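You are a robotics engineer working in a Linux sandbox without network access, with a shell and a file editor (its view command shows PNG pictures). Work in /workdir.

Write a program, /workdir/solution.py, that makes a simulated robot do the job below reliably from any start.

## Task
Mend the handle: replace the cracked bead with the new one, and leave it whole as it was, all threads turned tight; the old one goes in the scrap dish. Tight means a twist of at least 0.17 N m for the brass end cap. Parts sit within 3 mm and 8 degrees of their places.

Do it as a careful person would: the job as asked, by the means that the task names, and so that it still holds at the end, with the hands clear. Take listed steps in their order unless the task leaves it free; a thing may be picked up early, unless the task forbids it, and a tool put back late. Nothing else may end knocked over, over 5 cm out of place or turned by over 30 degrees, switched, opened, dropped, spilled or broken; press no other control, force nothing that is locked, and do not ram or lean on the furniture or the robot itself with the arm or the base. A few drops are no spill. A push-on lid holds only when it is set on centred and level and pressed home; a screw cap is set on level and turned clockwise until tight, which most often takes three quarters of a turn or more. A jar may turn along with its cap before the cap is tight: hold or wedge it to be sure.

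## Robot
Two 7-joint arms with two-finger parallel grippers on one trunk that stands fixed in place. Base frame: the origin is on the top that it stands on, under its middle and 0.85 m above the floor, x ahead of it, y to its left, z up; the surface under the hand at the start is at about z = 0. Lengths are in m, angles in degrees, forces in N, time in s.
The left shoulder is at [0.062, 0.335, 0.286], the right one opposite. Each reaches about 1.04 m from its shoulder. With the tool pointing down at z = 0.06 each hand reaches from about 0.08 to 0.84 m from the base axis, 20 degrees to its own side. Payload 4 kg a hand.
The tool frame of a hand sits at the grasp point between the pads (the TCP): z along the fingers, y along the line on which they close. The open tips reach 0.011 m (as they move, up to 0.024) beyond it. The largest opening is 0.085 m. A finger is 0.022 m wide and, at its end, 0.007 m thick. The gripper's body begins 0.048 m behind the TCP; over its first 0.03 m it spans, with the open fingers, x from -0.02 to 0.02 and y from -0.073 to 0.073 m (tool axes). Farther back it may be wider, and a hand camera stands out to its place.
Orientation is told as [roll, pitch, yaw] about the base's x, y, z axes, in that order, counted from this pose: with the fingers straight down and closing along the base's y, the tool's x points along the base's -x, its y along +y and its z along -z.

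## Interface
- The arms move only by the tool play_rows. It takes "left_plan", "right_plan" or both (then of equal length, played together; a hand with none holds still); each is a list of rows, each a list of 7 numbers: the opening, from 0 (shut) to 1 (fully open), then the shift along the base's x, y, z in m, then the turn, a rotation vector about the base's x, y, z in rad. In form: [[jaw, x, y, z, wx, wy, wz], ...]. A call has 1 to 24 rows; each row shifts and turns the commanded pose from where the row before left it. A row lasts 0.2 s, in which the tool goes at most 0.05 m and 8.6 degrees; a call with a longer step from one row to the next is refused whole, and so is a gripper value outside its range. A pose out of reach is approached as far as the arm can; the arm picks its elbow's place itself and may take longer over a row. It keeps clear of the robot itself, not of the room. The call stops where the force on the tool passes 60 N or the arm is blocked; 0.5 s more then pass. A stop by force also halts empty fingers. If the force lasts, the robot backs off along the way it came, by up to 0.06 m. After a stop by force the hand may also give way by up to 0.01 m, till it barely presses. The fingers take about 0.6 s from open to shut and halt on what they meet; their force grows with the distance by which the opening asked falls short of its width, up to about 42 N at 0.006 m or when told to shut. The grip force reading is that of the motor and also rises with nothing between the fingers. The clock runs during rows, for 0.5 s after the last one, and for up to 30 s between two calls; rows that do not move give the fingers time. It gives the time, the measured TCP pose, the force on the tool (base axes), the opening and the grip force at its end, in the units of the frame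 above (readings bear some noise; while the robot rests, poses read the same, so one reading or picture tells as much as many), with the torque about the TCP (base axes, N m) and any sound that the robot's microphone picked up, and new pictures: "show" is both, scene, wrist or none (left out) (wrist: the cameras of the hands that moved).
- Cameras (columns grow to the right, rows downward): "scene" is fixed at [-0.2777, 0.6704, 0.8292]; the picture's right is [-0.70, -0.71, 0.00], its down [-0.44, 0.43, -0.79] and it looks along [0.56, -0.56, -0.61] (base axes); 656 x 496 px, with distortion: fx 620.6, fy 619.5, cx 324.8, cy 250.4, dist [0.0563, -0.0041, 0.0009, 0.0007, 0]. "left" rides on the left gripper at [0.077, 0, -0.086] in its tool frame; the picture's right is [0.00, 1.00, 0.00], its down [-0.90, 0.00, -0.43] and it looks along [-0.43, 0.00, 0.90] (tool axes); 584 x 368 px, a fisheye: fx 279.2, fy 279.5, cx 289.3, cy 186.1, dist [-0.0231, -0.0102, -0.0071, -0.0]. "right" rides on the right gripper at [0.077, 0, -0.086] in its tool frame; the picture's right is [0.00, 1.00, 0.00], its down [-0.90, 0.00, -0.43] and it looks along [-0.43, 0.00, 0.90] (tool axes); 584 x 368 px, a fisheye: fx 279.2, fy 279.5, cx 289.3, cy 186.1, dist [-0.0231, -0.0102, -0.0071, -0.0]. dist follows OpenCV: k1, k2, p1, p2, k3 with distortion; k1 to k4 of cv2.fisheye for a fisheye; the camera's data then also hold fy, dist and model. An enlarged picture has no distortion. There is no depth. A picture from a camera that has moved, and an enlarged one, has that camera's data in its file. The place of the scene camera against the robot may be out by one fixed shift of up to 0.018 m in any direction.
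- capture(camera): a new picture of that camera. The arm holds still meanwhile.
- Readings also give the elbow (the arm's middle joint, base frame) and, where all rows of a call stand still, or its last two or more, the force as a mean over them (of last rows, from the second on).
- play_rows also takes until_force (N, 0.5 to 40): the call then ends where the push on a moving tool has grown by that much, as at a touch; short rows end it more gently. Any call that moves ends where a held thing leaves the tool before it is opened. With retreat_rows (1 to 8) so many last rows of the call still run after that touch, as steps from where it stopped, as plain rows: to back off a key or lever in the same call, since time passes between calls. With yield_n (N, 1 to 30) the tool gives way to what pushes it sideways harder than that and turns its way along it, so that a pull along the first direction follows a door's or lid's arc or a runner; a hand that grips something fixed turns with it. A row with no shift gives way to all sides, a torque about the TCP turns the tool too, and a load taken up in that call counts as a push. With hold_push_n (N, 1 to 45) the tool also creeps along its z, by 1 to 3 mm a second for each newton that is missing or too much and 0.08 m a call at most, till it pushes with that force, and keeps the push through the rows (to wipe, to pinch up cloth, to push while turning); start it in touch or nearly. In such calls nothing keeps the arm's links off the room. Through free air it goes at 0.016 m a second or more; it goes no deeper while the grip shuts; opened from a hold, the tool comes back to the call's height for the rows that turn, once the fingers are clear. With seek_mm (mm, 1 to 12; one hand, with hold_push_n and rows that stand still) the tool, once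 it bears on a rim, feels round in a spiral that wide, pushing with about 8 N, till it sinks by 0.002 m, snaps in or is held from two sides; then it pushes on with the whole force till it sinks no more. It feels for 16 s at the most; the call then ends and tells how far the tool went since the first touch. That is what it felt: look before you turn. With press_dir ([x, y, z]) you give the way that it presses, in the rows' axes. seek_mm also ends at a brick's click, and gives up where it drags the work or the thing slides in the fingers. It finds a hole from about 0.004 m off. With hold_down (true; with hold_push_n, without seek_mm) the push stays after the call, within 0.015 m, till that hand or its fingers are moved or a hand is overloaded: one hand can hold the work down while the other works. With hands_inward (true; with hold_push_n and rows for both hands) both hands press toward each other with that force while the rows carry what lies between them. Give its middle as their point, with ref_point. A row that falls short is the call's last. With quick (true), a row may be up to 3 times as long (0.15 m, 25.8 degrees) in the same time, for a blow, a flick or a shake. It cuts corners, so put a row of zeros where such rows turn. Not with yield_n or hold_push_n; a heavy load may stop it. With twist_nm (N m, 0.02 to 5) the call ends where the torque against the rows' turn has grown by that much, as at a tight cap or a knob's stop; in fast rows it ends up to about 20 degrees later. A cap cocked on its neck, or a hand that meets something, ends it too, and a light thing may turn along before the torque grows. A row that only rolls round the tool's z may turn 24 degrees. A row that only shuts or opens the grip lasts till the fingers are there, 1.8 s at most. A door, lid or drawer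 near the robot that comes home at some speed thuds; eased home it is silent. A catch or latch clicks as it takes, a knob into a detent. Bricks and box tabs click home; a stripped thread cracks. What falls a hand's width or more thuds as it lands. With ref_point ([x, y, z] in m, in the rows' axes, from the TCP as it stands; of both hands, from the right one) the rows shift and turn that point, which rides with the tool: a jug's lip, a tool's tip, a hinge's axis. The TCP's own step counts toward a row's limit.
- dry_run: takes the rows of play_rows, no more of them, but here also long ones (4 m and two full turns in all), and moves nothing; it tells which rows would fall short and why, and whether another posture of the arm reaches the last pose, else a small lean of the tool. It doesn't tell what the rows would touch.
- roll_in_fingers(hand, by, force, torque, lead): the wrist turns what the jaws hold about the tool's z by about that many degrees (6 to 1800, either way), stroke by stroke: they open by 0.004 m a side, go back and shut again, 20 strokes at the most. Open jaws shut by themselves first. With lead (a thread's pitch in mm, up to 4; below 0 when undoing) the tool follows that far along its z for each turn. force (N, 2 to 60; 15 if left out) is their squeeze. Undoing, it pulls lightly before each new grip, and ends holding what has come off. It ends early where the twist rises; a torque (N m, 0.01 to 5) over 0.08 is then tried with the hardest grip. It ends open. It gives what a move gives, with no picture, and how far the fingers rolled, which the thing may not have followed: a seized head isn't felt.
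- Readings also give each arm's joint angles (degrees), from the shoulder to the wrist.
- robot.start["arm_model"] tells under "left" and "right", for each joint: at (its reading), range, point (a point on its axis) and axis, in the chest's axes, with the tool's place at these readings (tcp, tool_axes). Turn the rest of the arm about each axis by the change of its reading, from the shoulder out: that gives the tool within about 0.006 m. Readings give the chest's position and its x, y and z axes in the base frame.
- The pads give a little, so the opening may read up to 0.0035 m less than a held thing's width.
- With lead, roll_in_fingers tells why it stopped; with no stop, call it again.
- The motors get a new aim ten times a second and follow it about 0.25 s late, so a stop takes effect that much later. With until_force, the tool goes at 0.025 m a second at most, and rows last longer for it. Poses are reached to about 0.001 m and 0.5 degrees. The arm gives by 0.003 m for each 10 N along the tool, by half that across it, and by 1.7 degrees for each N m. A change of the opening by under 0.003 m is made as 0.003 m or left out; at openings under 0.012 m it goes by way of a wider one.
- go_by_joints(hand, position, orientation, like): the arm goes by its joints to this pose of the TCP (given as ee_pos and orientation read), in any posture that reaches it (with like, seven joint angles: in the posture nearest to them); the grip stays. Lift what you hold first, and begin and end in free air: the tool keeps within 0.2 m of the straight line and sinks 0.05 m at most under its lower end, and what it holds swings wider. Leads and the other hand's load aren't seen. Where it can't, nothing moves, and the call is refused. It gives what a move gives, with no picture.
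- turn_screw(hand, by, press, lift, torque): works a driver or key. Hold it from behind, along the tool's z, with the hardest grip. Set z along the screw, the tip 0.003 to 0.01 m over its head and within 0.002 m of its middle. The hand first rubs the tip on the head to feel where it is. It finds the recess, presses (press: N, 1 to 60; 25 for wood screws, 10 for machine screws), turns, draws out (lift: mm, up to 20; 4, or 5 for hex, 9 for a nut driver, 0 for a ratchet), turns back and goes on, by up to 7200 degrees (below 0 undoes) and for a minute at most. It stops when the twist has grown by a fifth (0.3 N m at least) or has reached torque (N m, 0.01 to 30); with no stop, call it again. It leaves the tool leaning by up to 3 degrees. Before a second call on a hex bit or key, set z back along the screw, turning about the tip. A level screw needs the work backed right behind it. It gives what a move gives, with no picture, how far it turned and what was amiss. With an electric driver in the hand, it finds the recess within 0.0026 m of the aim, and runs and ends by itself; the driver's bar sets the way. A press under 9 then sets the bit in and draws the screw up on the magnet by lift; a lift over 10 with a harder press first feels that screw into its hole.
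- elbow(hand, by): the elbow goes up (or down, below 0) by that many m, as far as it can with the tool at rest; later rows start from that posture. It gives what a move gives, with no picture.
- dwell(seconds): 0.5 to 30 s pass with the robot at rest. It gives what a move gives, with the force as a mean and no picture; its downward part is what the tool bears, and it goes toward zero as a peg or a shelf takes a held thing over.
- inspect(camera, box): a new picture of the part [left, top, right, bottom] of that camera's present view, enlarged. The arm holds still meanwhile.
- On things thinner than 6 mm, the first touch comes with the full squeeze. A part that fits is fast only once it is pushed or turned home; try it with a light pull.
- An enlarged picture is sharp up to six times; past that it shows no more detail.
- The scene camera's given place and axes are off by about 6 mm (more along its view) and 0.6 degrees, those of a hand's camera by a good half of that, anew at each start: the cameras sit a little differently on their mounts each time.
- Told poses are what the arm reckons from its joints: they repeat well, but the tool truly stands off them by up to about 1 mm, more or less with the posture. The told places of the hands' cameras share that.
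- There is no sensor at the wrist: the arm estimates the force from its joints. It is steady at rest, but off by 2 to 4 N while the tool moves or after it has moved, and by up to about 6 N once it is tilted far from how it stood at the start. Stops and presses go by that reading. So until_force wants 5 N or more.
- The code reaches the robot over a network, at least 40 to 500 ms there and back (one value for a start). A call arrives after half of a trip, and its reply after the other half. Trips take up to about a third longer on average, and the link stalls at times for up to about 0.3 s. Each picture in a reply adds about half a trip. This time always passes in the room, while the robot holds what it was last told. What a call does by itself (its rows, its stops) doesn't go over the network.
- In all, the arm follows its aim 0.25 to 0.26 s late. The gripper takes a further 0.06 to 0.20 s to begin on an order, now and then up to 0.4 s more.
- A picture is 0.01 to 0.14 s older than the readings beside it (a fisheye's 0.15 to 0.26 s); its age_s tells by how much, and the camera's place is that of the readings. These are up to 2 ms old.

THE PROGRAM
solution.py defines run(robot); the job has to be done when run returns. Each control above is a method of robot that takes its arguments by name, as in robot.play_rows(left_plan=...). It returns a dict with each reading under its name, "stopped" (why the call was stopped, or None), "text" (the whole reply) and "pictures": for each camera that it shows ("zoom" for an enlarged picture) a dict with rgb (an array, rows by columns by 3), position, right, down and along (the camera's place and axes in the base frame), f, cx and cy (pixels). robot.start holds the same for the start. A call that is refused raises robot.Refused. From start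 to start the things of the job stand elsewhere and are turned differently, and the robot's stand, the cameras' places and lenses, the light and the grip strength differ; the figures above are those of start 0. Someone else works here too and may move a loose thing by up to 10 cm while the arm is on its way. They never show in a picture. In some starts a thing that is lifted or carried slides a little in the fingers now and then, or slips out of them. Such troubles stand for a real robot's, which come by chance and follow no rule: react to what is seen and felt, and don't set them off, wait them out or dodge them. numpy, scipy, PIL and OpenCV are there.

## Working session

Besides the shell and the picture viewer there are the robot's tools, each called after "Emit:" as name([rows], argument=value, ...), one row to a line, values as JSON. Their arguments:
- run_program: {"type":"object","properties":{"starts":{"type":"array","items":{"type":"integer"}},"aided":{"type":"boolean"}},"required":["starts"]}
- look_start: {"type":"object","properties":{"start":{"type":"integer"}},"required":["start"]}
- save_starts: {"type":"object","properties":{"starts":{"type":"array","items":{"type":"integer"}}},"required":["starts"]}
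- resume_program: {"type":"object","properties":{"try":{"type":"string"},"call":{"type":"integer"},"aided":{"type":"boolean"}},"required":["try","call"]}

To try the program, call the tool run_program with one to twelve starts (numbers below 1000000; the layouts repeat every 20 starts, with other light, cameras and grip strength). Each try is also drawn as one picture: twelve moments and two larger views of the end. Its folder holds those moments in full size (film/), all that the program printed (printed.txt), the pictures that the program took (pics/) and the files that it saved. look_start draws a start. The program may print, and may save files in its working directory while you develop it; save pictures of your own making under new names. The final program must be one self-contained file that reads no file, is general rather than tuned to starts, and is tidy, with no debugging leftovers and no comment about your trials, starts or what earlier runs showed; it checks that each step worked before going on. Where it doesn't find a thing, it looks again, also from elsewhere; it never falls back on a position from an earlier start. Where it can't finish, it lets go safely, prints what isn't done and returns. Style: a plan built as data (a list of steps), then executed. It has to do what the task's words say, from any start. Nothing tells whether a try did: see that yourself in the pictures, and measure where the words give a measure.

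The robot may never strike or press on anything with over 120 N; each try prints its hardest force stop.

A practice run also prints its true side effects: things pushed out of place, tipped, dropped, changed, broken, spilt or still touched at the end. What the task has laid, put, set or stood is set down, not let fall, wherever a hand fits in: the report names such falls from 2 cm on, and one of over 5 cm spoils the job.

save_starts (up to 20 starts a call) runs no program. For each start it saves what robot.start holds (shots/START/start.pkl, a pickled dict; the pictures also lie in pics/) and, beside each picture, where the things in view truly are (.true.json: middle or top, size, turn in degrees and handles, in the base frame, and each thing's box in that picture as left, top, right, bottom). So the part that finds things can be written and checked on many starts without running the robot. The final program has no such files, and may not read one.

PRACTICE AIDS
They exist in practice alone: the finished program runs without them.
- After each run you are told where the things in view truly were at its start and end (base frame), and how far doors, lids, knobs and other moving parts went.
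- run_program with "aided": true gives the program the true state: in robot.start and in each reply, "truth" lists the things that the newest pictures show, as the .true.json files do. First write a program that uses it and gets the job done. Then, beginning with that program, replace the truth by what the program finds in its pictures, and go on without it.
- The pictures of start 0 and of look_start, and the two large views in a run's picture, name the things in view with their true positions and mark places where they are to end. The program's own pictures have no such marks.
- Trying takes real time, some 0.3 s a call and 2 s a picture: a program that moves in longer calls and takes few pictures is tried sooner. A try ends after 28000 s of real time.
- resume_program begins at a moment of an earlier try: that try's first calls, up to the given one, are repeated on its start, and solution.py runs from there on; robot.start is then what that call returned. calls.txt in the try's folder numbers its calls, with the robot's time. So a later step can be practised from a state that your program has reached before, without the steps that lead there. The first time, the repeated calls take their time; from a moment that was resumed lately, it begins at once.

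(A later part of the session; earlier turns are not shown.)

```bash
cd /workdir && ls && wc -l src/* && cat mk.sh
```

```text
__pycache__
dev.py
exp
mk.sh
pics
runs
shots
solution.py
src
src_v1
src_v2
start0
tools.py
view
  163 src/a_geometry.py
   28 src/b_parts.py
  108 src/c_fit.py
   67 src/d_shapes.py
   63 src/e_colours.py
  159 src/f_arm.py
  134 src/g_room.py
  139 src/h_pilot.py
  197 src/i_eyes.py
  325 src/j_job.py
   48 src/k_plan.py
 1431 total
#!/bin/sh
# dev build (with hooks); "mk.sh clean" builds the final file
cd /workdir
if [ "$1" = clean ]; then cat src/*.py > solution.py; else cat src/*.py exp/hooks.py $1 > solution.py; fi
python3 -m py_compile solution.py && wc -l solution.py
```

```bash
cd /workdir && cat src/a_geometry* src/b_parts* src/f_arm*
```

```text
"""Mend a bead handle: swap its cracked bead for the new one and screw the end cap back on tight.

The job is a list of steps (see make_plan) that Job carries out one by one. Every part is
located by fitting its known outline to enlarged pictures of the hand's camera, and every step
checks its own outcome before the next one begins. Lengths are in metres, angles in degrees.
"""
from dataclasses import dataclass

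import cv2
import numpy as np
from scipy.spatial.transform import Rotation

UP = np.array([0.0, 0.0, 1.0])
FLAT = np.array([1.0, 1.0, 0.0])


class Trouble(Exception):
    """A try at a step did not work out."""


# ---------------------------------------------------------------- geometry

def norm(v):
    return np.linalg.norm(v, axis=-1)


def unit(v):
    v = np.asarray(v, float)
    return v / (norm(v)[..., None] + 1e-12)


def angle(a, b):
    return np.degrees(np.arccos(np.clip(np.sum(unit(a) * unit(b), -1), -1, 1)))


def angle_about(axis, a, b):
    """The signed angle from a to b, both square to the axis."""
    return np.degrees(np.arctan2(np.sum(np.cross(a, b) * axis, -1), np.sum(a * b, -1)))


def turn(axis, degrees):
    return Rotation.from_rotvec(unit(axis) * np.radians(degrees)).as_matrix()


def turn_onto(a, b):
    """The smallest rotation that takes direction a to direction b."""
    return turn(np.cross(a, b), angle(a, b))


def turn_between(rot_a, rot_b):
    """The rotation vector (rad, base axes) from one orientation to another."""
    return Rotation.from_matrix(rot_b @ rot_a.T).as_rotvec()


def frame_along(axis):
    """Some frame whose z is the given axis."""
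    z = unit(axis)
    x = unit(np.cross(np.eye(3)[np.argmin(np.abs(z))], z))
    return np.column_stack([x, np.cross(z, x), z])


def tool_frame(heading, lean):
    """Fingers leaning from straight down toward a heading; with lean > 0 the camera is on top."""
    return turn(UP, heading) @ turn([0, -1, 0], lean) @ np.diag([1.0, -1.0, -1.0])


def circle(radius, height, count):
    a = np.linspace(0, 2 * np.pi, count, endpoint=False)
    return np.column_stack([radius * np.cos(a), radius * np.sin(a), np.full(count, height)])


def line(a, b, count):
    return np.linspace(np.asarray(a, float), np.asarray(b, float), count)


@dataclass
class Pose:
    """A place and an orientation; a fitted pose also tells how much of its outline was found."""
    at: np.ndarray
    frame: np.ndarray
    score: float = 0.0

    @property
    def axis(self):
        return self.frame[..., 2]

    def moved(self, shift):
        return Pose(self.at + shift, self.frame)

    def at_height(self, z):
        return Pose(self.at * FLAT + z * UP, self.frame)

    def place(self, points):
        return self.at + points @ self.frame.T

    def inverse(self):
        return Pose(-self.at @ self.frame, self.frame.T)

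    def __matmul__(self, other):
        return Pose(self.place(other.at), self.frame @ other.frame, other.score)


class Camera:
    """A picture with its camera's model; origin, if given, replaces the camera's told place."""

    def __init__(self, picture, origin=None):
        self.rgb = picture["rgb"]
        self.size = np.array(self.rgb.shape[1::-1])
        self.origin = np.asarray(picture["position"] if origin is None else origin, float)
        self.axes = np.array([picture[k] for k in ("right", "down", "along")], float)
        self.focal = np.array([picture["f"], picture.get("fy", picture["f"])])
        self.middle = np.array([picture["cx"], picture["cy"]])
        self.model = picture.get("model")
        self.dist = np.asarray(picture.get("dist", np.zeros(5)), float)

    def project(self, points):
        local = (np.asarray(points) - self.origin) @ self.axes.T
        k = self.dist
        if self.model == "fisheye":
            off_axis = norm(local[..., :2]) + 1e-12
            t = np.arctan2(off_axis, local[..., 2])
            bent = np.where(t < 1.3, t * np.polyval([*k[3::-1], 1], t * t), 10)
            flat = local[..., :2] * (bent / off_axis)[..., None]
        else:
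            flat = local[..., :2] / np.maximum(local[..., 2:], 1e-3)
            if self.model:
                r2 = np.minimum(np.sum(flat ** 2, -1), 2)
                flat = flat * np.polyval([k[4], k[1], k[0], 1], r2)[..., None]
        return self.middle + self.focal * flat

    def ray(self, pixel):
        flat = ((np.asarray(pixel, float) - self.middle) / self.focal).reshape(1, 1, 2)
        if self.model == "fisheye":
            flat = cv2.fisheye.undistortPoints(flat, np.eye(3), self.dist[:4])
        elif self.model:
            flat = cv2.undistortPoints(flat, np.eye(3), self.dist)
        return unit(np.append(flat.ravel(), 1) @ self.axes)

    def on_level(self, pixel, z):
        """Where a pixel's ray meets the level z; far away if it never does."""
        ray = self.ray(pixel)
        return self.origin + ray * (z - self.origin[2]) / min(ray[2], -1e-3)

    def scale(self, point):
        """Pixels per metre at a point."""
        local = (point - self.origin) @ self.axes.T
        return self.focal[0] / (norm(local) if self.model == "fisheye" else max(local[2], 1e-3))

    def shows(self, points, margin=0):
        pixels = self.project(points)
        return np.all((pixels >= margin) & (pixels <= self.size - 1 - margin), -1)

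    def sample(self, image, points):
        """An image of this picture's size, read where the points appear; zero outside it."""
        return sample(image, self.project(points))


def sample(image, pixels):
    grid = pixels.reshape(-1, pixels.shape[-2], 2).astype(np.float32)
    values = cv2.remap(image, grid, None, cv2.INTER_LINEAR)
    return values.reshape(pixels.shape[:-1] + image.shape[2:])


# ---------------------------------------------------------------- the parts

CAP, CRACKED, NEW, DISH = "end cap", "cracked bead", "new bead", "scrap dish"
HANDLE = ["brown bead", "orange bead", CRACKED, "green bead", "teal bead", "blue bead", "purple bead"]
HUES = {"brown bead": (20, 12), "orange bead": (21, 8), CRACKED: (42, 9), NEW: (46, 9),    # middle, spread
        "green bead": (100, 24), "teal bead": (170, 18), "blue bead": (219, 15), "purple bead": (281, 24),
        CAP: (41, 8), DISH: (3, 9)}

BEAD_HEIGHT, BEAD_RADIUS, BEAD_FACE, BEAD_BORE = 0.021, 0.0135, 0.0094, 0.0031
BEAD_PROFILE = [(BEAD_FACE, 0.0105), (0.01235, 0.0068), (0.01325, 0.0034), (BEAD_RADIUS, 0.0)]
CAP_RADIUS, CAP_WALL = 0.01257, 0.0097
CAP_RING_RADIUS, CAP_RING_WIRE, CAP_RING_MIDDLE = 0.00795, 0.00215, 0.01846
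ROD_RADIUS, ROD_TOP, STACK_FOOT = 0.0025, 0.229, 0.0707
BOARD_HALF, BOARD_TOP = np.array([0.21, 0.11]), 0.009
VICE_HALF, VICE_TOP = np.array([0.047, 0.06]), 0.066
DISH_HALF, DISH_FLOOR, DISH_RIM = 0.045, 0.004, 0.02
CAP_SEAT = STACK_FOOT + len(HANDLE) * BEAD_HEIGHT + CAP_WALL / 2
LEDGE = ROD_TOP - 0.0095    # where the rod's thread ends and a bead's foot may catch
THREAD_PITCH = 0.8          # mm per turn
THREAD_TURN = 1464          # degrees from where the cap's thread catches to where it is tight
THREAD_LENGTH = THREAD_PITCH * THREAD_TURN / 360 / 1000


def seat_height(index):
    """The height of the middle of the bead with this number on the rod."""
    return STACK_FOOT + (index + 0.5) * BEAD_HEIGHT


# ---------------------------------------------------------------- one arm with its hand and camera

FULL_OPENING, OPEN, NARROW, SHUT = 0.085, 0.042, 0.036, 0.0
BRISK, STEADY, SLOW, CREEP = 0.035, 0.02, 0.012, 0.002    # metres per row
TOUCH = 6                                                 # N
SWINGS = range(-45, 46, 15)                               # of the elbow, from its highest place


class Arm:
    def __init__(self, robot, hand):
        self.robot, self.hand = robot, hand
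        self.jaw = 1.0
        self.note(robot.start)
        self.lens = Camera(robot.start["pictures"][hand])
        self.eye = self.tool.inverse() @ Pose(self.lens.origin, self.lens.axes.T)
        model = robot.start["arm_model"][hand]
        chain = np.array([*(model["point"][i] for i in (1, 3, 5)), model["tcp"]])
        self.shoulder = robot.start["chest position"] + chain[0] @ robot.start["chest axes"]
        self.upper_arm, self.forearm, self.hand_length = norm(np.diff(chain, axis=0))

    def note(self, reply):
        turned = Rotation.from_euler("xyz", reply[f"{self.hand}_orientation"], degrees=True).as_matrix()
        self.tool = Pose(np.array(reply[f"{self.hand}_ee_pos"], float), turned @ tool_frame(180, 0))
        self.opening = reply[f"{self.hand}_opening"]
        self.elbow_height = reply[f"{self.hand}_elbow"][2]
        self.hand_roll = reply[f"{self.hand}_joint angles"][6]
        return reply

    def rows(self, poses, pace, degrees=8.0):
        """Rows from the measured pose through the poses, with a rest at each."""
        rows, here = [], self.tool
        for pose in poses:
            step = np.append(pose.at - here.at, turn_between(here.frame, pose.frame))
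            count = int(max(norm(step[:3]) / pace, np.degrees(norm(step[3:])) / degrees)) + 1
            rows += [[self.jaw, *(step / count).tolist()]] * count + self.still(1)
            here = pose
        return rows

    def still(self, count):
        return [[self.jaw, 0, 0, 0, 0, 0, 0]] * count

    def play(self, rows, **options):
        """Play rows and tell why they stopped early, if they did."""
        for first in range(0, len(rows), 24):
            plan = {f"{self.hand}_plan": rows[first:first + 24]}
            stopped = self.note(self.robot.play_rows(**plan, **options))["stopped"]
            if stopped:
                return stopped
        return None

    def move(self, *poses, pace=BRISK):
        stopped = self.play(self.rows(poses, pace) + self.still(1))
        if stopped or norm(self.tool.at - poses[-1].at) > 0.008:
            raise Trouble(stopped or "the hand did not get where it was sent")

    def feel(self, pose, pace=CREEP, force=TOUCH):
        """Go toward a pose as far as the way is free, and tell whether something was met."""
        return self.play(self.rows([pose], pace), until_force=force) is not None

    def seek(self):
        """Bear down lightly and feel round until what is held sinks."""
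        self.play(self.still(3), hold_push_n=TOUCH, press_dir=[0, 0, -1], seek_mm=3)

    def set_jaws(self, opening):
        self.jaw = opening / FULL_OPENING
        self.play(self.still(1))

    def roll(self, **options):
        """Turn what is between the fingers; tells how far they rolled and why they stopped."""
        reply = self.note(self.robot.roll_in_fingers(hand=self.hand, **options))
        return abs(reply["fingers rolled"]), reply["stopped"] or ""

    def keep_elbow_high(self):
        drop = (self.shoulder + self.posture(self.tool, 0)[1])[2] - self.elbow_height
        if drop > 0.05:
            self.note(self.robot.elbow(hand=self.hand, by=min(drop, 0.4)))

    def park(self):
        """Draw the hand up and back to its own shoulder."""
        swing = turn_onto((self.tool.at - self.shoulder) * FLAT, [1, 0, 0])
        rest = Pose(self.shoulder + [0.26, 0, 0.22], swing @ self.tool.frame)
        self.play(self.rows([self.tool.at_height(rest.at[2])], BRISK))
        self.move(rest)

    def verdict(self, poses):
        """What a dry run says of the way through these poses."""
        return self.robot.dry_run(**{f"{self.hand}_plan": self.rows(poses, 4.0, 360.0)})["text"]

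    def reaches(self, poses):
        return "fall short" not in self.verdict(poses)

    def has_posture_for(self, pose):
        verdict = self.verdict([pose])
        return "fall short" not in verdict or "another posture" in verdict

    def go_by_joints(self, pose):
        """Go to a pose in the posture that has the elbow high and the wrist unwound."""
        wrist, elbow, _ = self.posture(pose, 0)
        like = [angle_about(UP, wrist * FLAT, [1, 0, 0]), 90 - angle(elbow, wrist * FLAT), 0, *self.ease(pose)[1]]
        orientation = Rotation.from_matrix(pose.frame @ tool_frame(180, 0)).as_euler("xyz", degrees=True)
        self.note(self.robot.go_by_joints(hand=self.hand, position=pose.at.tolist(),
                                          orientation=orientation.tolist(), like=np.array(like).tolist()))

    def view(self):
        return Camera(self.robot.capture(camera=self.hand)["pictures"][self.hand], self.tool.place(self.eye.at))

    def zoom(self, point, half):
        """An enlarged picture of a square, 2 * half wide, around a point."""
        point = self.lens.origin + (self.tool @ self.eye).inverse().place(point) @ self.lens.axes
        reach = min(half * self.lens.scale(point), self.lens.size[1] / 2)
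        middle = np.clip(self.lens.project(point), reach, self.lens.size - reach)
        box = np.round([*(middle - reach), *(middle + reach)]).astype(int).tolist()
        return Camera(self.robot.inspect(camera=self.hand, box=box)["pictures"]["zoom"], self.tool.place(self.eye.at))

    def calibrate(self):
        """Find how the camera really sits on the hand, from where it sees the half-open fingers."""
        self.set_jaws(OPEN)
        self.play(self.still(2))
        seen = fit_fingers(self.zoom(self.tool.at, 0.042), self.tool, self.opening)
        if seen.score > 0.6:
            self.eye = self.eye.moved((self.tool.at - seen.at) @ self.tool.frame)
        return seen.score > 0.6

    def posture(self, tools, swing):
        """For tool poses: the wrist, the elbow and the elbow's axis, about the shoulder.

        The elbow is taken to be swung sideways from its highest place by so many degrees.
        """
        wrist = tools.at - self.hand_length * tools.axis - self.shoulder
        out, span = unit(wrist), norm(wrist)[..., None]
        level = unit(np.cross(UP, out))
        hinge = np.cos(np.radians(swing)) * level + np.sin(np.radians(swing)) * np.cross(out, level)
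        along = np.clip((self.upper_arm ** 2 - self.forearm ** 2 + span ** 2) / (2 * span), 0, self.upper_arm)
        return wrist, along * out + np.sqrt(self.upper_arm ** 2 - along ** 2) * np.cross(out, hinge), hinge

    def joints(self, tools, swing):
        """For tool poses: the elbow's bend, the forearm's twist, the wrist's bend and the hand's roll."""
        wrist, elbow, hinge = self.posture(tools, swing)
        forearm = unit(wrist - elbow)
        wrist_hinge = unit(np.cross(forearm, tools.axis))
        return np.stack([angle(elbow, forearm), angle_about(forearm, hinge, wrist_hinge), angle(forearm, tools.axis),
                         angle_about(tools.axis, wrist_hinge, -tools.frame[..., 1])], -1)

    def ease(self, tools):
        """For tool poses: the strain and the joints of the easiest posture.

        The strain is near 0 in the middle of the joints' ranges, and 1 or more where one of them ends.
        """
        joints = np.array([self.joints(tools, swing) for swing in SWINGS])
        share = (joints - [80, 0, 65, 0]) / [58, 150, 46, 168]
        strain = (np.sum(0.15 * share ** 2 + share ** 12, -1).T + (np.array(SWINGS) / 70) ** 2).T
        return strain.min(0), np.take_along_axis(joints, np.argmin(strain, 0)[None, ..., None], 0)[0]

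    def links(self, tools, swing):
        """For tool poses: points along the upper arm and the forearm."""
        wrist, elbow, _ = self.posture(tools, swing)
        return self.shoulder + np.concatenate([line(0 * elbow, elbow, 5), line(elbow, wrist, 7)]).swapaxes(0, 1)
```

```bash
cd /workdir && cat src/g_room* src/h_pilot*
```

```text
# ---------------------------------------------------------------- the room that the hand has

CLEAR_RADIUS, CLUTTER_TOP = 0.37, 0.42    # farther from the vice, other things may stand on the bench
ARM_RADIUS = 0.05


@dataclass
class Prism:
    """An upright obstacle: a rectangle grown by a radius, or a wall along its border."""
    pose: Pose
    half: tuple
    radius: float
    low: float
    high: float
    hollow: bool = False

    def beside(self, points):
        """The level distance from the rectangle's border, below 0 inside it."""
        over = np.abs(((points - self.pose.at) @ self.pose.frame)[..., :2]) - self.half
        return norm(np.maximum(over, 0)) + np.minimum(over.max(-1), 0)

    def distance(self, points):
        beside = self.beside(points)
        beside = (np.abs(beside) if self.hollow else beside) - self.radius
        above = np.maximum(points[..., 2] - self.high, self.low - points[..., 2])
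        return np.hypot(np.maximum(beside, 0), np.maximum(above, 0)) + np.minimum(np.maximum(beside, above), 0)


def post(at, radius, high):
    return Prism(Pose(np.array([at[0], at[1], 0.0]), np.eye(3)), (0, 0), radius, -1, high)


FIXTURES = [post((0, 0), 3, 0), post((0, 0), 0.048, 0.04), post((0, 0), 0.024, 0.8),    # bench, trunk
            Prism(Pose(np.array([-0.015, 0, 0]), np.eye(3)), (0.085, 0.027), 0, 0.04, 0.11),
            post((0.06, 0.33), 0.05, 0.35), post((0.06, -0.33), 0.05, 0.35)]            # the arms' columns


def hand_balls(opening):
    """The hand as balls about the TCP: x, y, z, radius and the room that each likes to have."""
    y = opening / 2
    side = [(x, y + 0.0035, z, 0.0035, 0.003) for x in (-0.0075, 0.0075) for z in (0.0175, 0.008, -0.002, -0.011)]
    side += [(x, y + 0.0035, 0.0208, 0.0035, 0.003) for x in (-0.003, 0.003)]
    side += [(0, y + 0.015, -0.022, 0.014, 0.008), (0, y + 0.021, -0.042, 0.017, 0.01), (0, 0.048, -0.07, 0.02, 0.012),
             (0, 0.017, -0.07, 0.022, 0.012), (0.058, 0.027, -0.152, 0.024, 0.02)]
    middle = [(0.081, 0, -0.098, 0.025, 0.015), (0.05, 0, -0.11, 0.018, 0.015), (-0.04, 0, -0.098, 0.024, 0.015)]
    middle += [(0, 0, z, 0.04, 0.025) for z in (-0.115, -0.145, -0.18, -0.22, -0.265)] + [(0, 0, -0.31, 0.052, 0.03)]
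    return np.concatenate([side, np.array(side) * [1, -1, 1, 1, 1], middle])


def stacked(poses):
    return Pose(np.array([pose.at for pose in poses]), np.array([pose.frame for pose in poses]))


class Room:
    """What is known of where things are."""

    def __init__(self):
        self.rod = self.board = self.dish = None
        self.threaded = [*HANDLE, CAP]
        self.loose = {}
        self.taken = []    # spots where something unseen was in the way

    def knows(self, part):
        return part in self.threaded or part in self.loose

    def forget(self, part):
        self.threaded = [other for other in self.threaded if other != part]
        self.loose.pop(part, None)

    def board_prism(self):
        return Prism(self.board, BOARD_HALF, 0, -1, BOARD_TOP)

    def in_dish(self, point):
        return np.abs(self.dish.inverse().place(point)[:2]).max() < DISH_HALF - 0.006

    def level(self, point):
        """The height of what lies under a point: the bench, the board or the dish's floor."""
        if self.in_dish(point):
            return BOARD_TOP * (self.board_prism().beside(self.dish.at) < 0) + DISH_FLOOR
        return BOARD_TOP * (self.board_prism().beside(point) < 0)

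    def obstacles(self, target):
        """All that the hand must keep off, which the target part is not."""
        found = [*FIXTURES, post(self.rod.at, ROD_RADIUS, ROD_TOP)]
        below = self.threaded[:self.threaded.index(target)] if target in self.threaded else self.threaded
        found.append(post(self.rod.at, BEAD_RADIUS, seat_height(len(below) - 1) + 0.026 * (CAP in below)))
        if self.board:
            found += [self.board_prism(), Prism(Pose(self.rod.at, self.board.frame), VICE_HALF, 0, -1, VICE_TOP)]
            floor = self.level(self.dish.at)
            found += [Prism(self.dish, (DISH_HALF - 0.002,) * 2, 0.003, -1, floor - DISH_FLOOR + DISH_RIM, hollow=True),
                      Prism(self.dish, (DISH_HALF,) * 2, 0, -1, floor)]
        for part, pose in self.loose.items():
            if part != target:
                found.append(post(pose.at, 0.016, pose.at[2] + (0.03 if part == CAP else BEAD_RADIUS)))
        return found

    def free_spots(self):
        """Places on the board where a part can wait, away from everything else."""
        spots = self.board.place(grid(np.zeros(3), 0.207, 0.023).reshape(-1, 3))
        gaps = [prism.distance(spots + 0.006 * UP) - 0.035 for prism in self.obstacles(None) if prism.high > 0.015]
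        gaps += [norm((spots - pose.at) * FLAT) - (0.07 if part == NEW else 0.045) for part, pose in self.loose.items()]
        gaps += [norm((spots - point) * FLAT) - 0.06 for point in self.taken]
        gaps += [-self.board_prism().beside(spots) - 0.016, norm((spots - self.dish.at) * FLAT) - 0.08]
        return spots[np.min(gaps, 0) > 0]

    def dish_spots(self):
        """Free places on the dish's floor: its middle, or else those around it."""
        middle = self.dish.at_height(self.level(self.dish.at)).at
        spots = [middle, *(middle + circle(0.006, 0, 6))]
        if any(self.in_dish(pose.at) for pose in self.loose.values()):
            spots = middle + circle(0.02, 0, 12)
        return [spot for spot in spots if all(norm((spot - pose.at) * FLAT) > 0.03 for pose in self.loose.values())]

    def trespass(self, centres, radii):
        """How far each ball reaches in among the things that may stand around the working place."""
        beyond = norm((centres - self.rod.at) * FLAT) + radii - CLEAR_RADIUS
        return np.minimum(beyond, CLUTTER_TOP + radii - centres[..., 2])

    def hand_costs(self, tools, opening, target):
        """For each tool pose: how tight it is (0 with room to spare, 1 at a touch), and its trespass."""
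        balls = hand_balls(opening)
        centres = tools.at[:, None] + np.einsum("nij,kj->nki", tools.frame, balls[:, :3])
        gap = np.min([prism.distance(centres) for prism in self.obstacles(target)], 0) - balls[:, 3]
        return np.maximum([1 - gap / balls[:, 4], self.trespass(centres, balls[:, 3])], 0).max(-1)

    def arm_costs(self, arm, tools):
        """The same for the arm's links, which may also use the lane from the shoulder to the vice."""
        handle = post(self.rod.at, BEAD_RADIUS, CAP_SEAT + 0.03)
        gap = np.min([handle.distance(arm.links(tools, swing)) for swing in SWINGS[::2]], 0) - ARM_RADIUS
        links = arm.links(tools, 0)
        off_lane = np.abs((links - arm.shoulder) @ unit(np.cross(UP, self.rod.at - arm.shoulder))) - ARM_RADIUS
        return np.maximum([1 - gap / 0.05, np.minimum(self.trespass(links, ARM_RADIUS), off_lane)], 0).max(-1)


# ---------------------------------------------------------------- choosing poses and ways

TRAVEL_HEIGHT = 0.30
WORKING_LEANS = (50, 55, 60, 65)    # of the fingers against a bead's bore, so that the rod passes the hand
ANY_LEANS = range(0, 125, 5)
HEADINGS = range(0, 360, 10)


def raised(tool):
    return tool.moved(np.maximum(TRAVEL_HEIGHT - tool.at[..., 2:], 0) * UP)


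def bench_way(tool):
    """The way in to a pose on the bench: by one to look from and one just above it."""
    over = tool.moved(0.015 * UP)
    return [over.moved(-0.08 * tool.axis), over, tool]


def rod_way(tool):
    return [raised(tool), tool]


def grip_point(part, frame):
    """Where a part should lie between the pads, so that their lowest corner stays off the bench."""
    return np.array([0, 0, 0.0115]) - (0.0095 if part == CAP else 0.0065) * unit(frame[2] * [1, 0, 1])


def grasps(part, pose, lean):
    """Tool poses that take a part across its axis, with the fingers at a given lean to that axis."""
    ends = [pose.axis] if part == CAP else [pose.axis, -pose.axis]
    about_axis = np.array([tool_frame(heading, lean) for heading in HEADINGS])
    frames = [frame for end in ends for frame in frame_along(end) @ about_axis if frame[2, 2] < -0.35]
    return [Pose(pose.at - frame @ grip_point(part, frame), frame) for frame in frames]


def holding(grip, frame, at, lying=False):
    """The tool pose, turned least from a frame, that has the held part at a point, upright or lying."""
    axis = frame @ grip.axis
    frame = turn_onto(axis, axis * FLAT if lying else UP) @ frame
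    return Pose(at - frame @ grip.at, frame)


def all_round(tool, point, headings=HEADINGS):
    """A tool pose, swung about the upright through a point."""
    return [Pose(point + swing @ (tool.at - point), swing @ tool.frame) for swing in (turn(UP, h) for h in headings)]


def placings(part, grip, frame, spots, lying):
    """Tool poses that rest a held part on any of the spots, or as near above as the fingertips allow."""
    tool = holding(grip, frame, middle_height(part, lying) * UP, lying)
    tips = np.array([ball for ball in hand_balls(OPEN) if ball[2] > 0])
    tool = tool.moved(max(0.0015 - np.min(tool.place(tips[:, :3])[:, 2] - tips[:, 3]), 0) * UP)
    return [swung.moved(spot) for swung in all_round(tool, np.zeros(3), HEADINGS[::2]) for spot in spots]


class Pilot:
    """Takes one arm through the room."""

    def __init__(self, arm, room):
        self.arm, self.room = arm, room

    def costs(self, options, way, target, opening=OPEN):
        """How awkward each tool pose is, with its way in; infinite where the hand would touch something."""
        stops = way(stacked(options))
        stops = [raised(stops[0]), *stops]
        samples = [a.moved((b.at - a.at) * share) for a, b in zip(stops, stops[1:]) for share in (0.4, 0.7, 1.0)]
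        tight, risk = np.max([*(self.room.hand_costs(tools, opening, target) for tools in samples),
                              self.room.arm_costs(self.arm, stops[-1])], 0)
        strain = np.max([self.arm.ease(tools)[0] for tools in stops], 0)
        distance = norm((stops[-1].at - self.arm.tool.at) * FLAT)
        twist = angle(stops[0].axis, self.arm.tool.axis) + np.abs(self.arm.ease(stops[0])[1][:, 3] - self.arm.hand_roll)
        return np.where(tight < 1.15, strain + 3 * tight ** 2 + risk / 0.02 + distance / 0.4 + twist / 150, np.inf)

    def approach(self, options, way, target=None, extra=0.0, opening=OPEN):
        """Bring the hand over the way in to the easiest of these tool poses; gives that pose, or None."""
        if not options:
            return None
        costs, tools = self.costs(options, way, target, opening) + extra, stacked(options)
        for _ in range(8):
            if costs.min() > 30:
                break
            tool = options[np.argmin(costs)]
            if self.arm.has_posture_for(tool) and self.travel(way(tool)[0]) and self.arm.reaches(way(tool)):
                return tool
            costs += 16 * (norm(tools.at - tool.at) + 0.1 * norm(turn_between(tool.frame, tools.frame)) < 0.06)
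        return None

    def legs(self, first, last):
        """A way in short legs: the fingers tip over directly, and roll in the sense that the wrist allows."""
        tip, tip_axis = angle(first.axis, last.axis), np.cross(first.axis, last.axis)
        least = angle_about(last.axis, turn(tip_axis, tip) @ first.frame[:, 0], last.frame[:, 0])

        def way(roll, count):
            return [Pose(first.at + share * (last.at - first.at),
                         turn(tip_axis, share * tip) @ first.frame @ turn(UP, share * roll))
                    for share in np.linspace(0, 1, count + 1)]

        wrist = np.unwrap(self.arm.joints(stacked(way(least, 24)), 0)[:, 3], period=360)
        missing = self.arm.ease(last)[1][3] - (self.arm.hand_roll + wrist[-1] - wrist[0])
        roll = least + 360 * round(missing / 360)
        return way(roll, int(np.hypot(tip, roll) / 50) + 1)[1:]

    def travel(self, goal):
        """Get over a goal with the elbow high, above the handle's top unless the goal is close by."""
        arm = self.arm
        if norm((goal.at - arm.tool.at) * FLAT) < 0.025 and norm(turn_between(arm.tool.frame, goal.frame)) < 0.3:
            return True
        if arm.tool.at[2] < TRAVEL_HEIGHT - 0.005:
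            arm.move(raised(arm.tool))
        for pose in self.legs(arm.tool, raised(goal)):
            if not arm.reaches([pose]):
                return self.detour(raised(goal))
            arm.move(pose)
            arm.keep_elbow_high()
        return True

    def detour(self, goal):
        """Let the arm find its own way, which may sag, and so begins and ends higher."""
        self.arm.play(self.arm.rows([self.arm.tool.at_height(TRAVEL_HEIGHT + 0.06)], BRISK))
        try:
            self.arm.go_by_joints(goal.at_height(TRAVEL_HEIGHT + 0.06))
        except self.arm.robot.Refused:
            return False
        return True

    def vantage(self, point, leans, used=()):
        """Go where the hand's camera looks straight at a point, from another side than the used ones."""
        options = []
        for frame in (tool_frame(heading, lean) for heading in HEADINGS for lean in leans):
            eye, along = frame @ self.arm.eye.at, frame @ self.arm.eye.axis
            distance = (TRAVEL_HEIGHT + 0.02 + eye[2] - point[2]) / -along[2]
            if all(norm(turn_between(frame, other.frame)) > 0.8 for other in used):
                options.append(Pose(point - distance * along - eye, frame))
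        tool = self.approach(options, lambda tools: [tools])
        if tool:
            self.arm.move(tool)
        return tool
```

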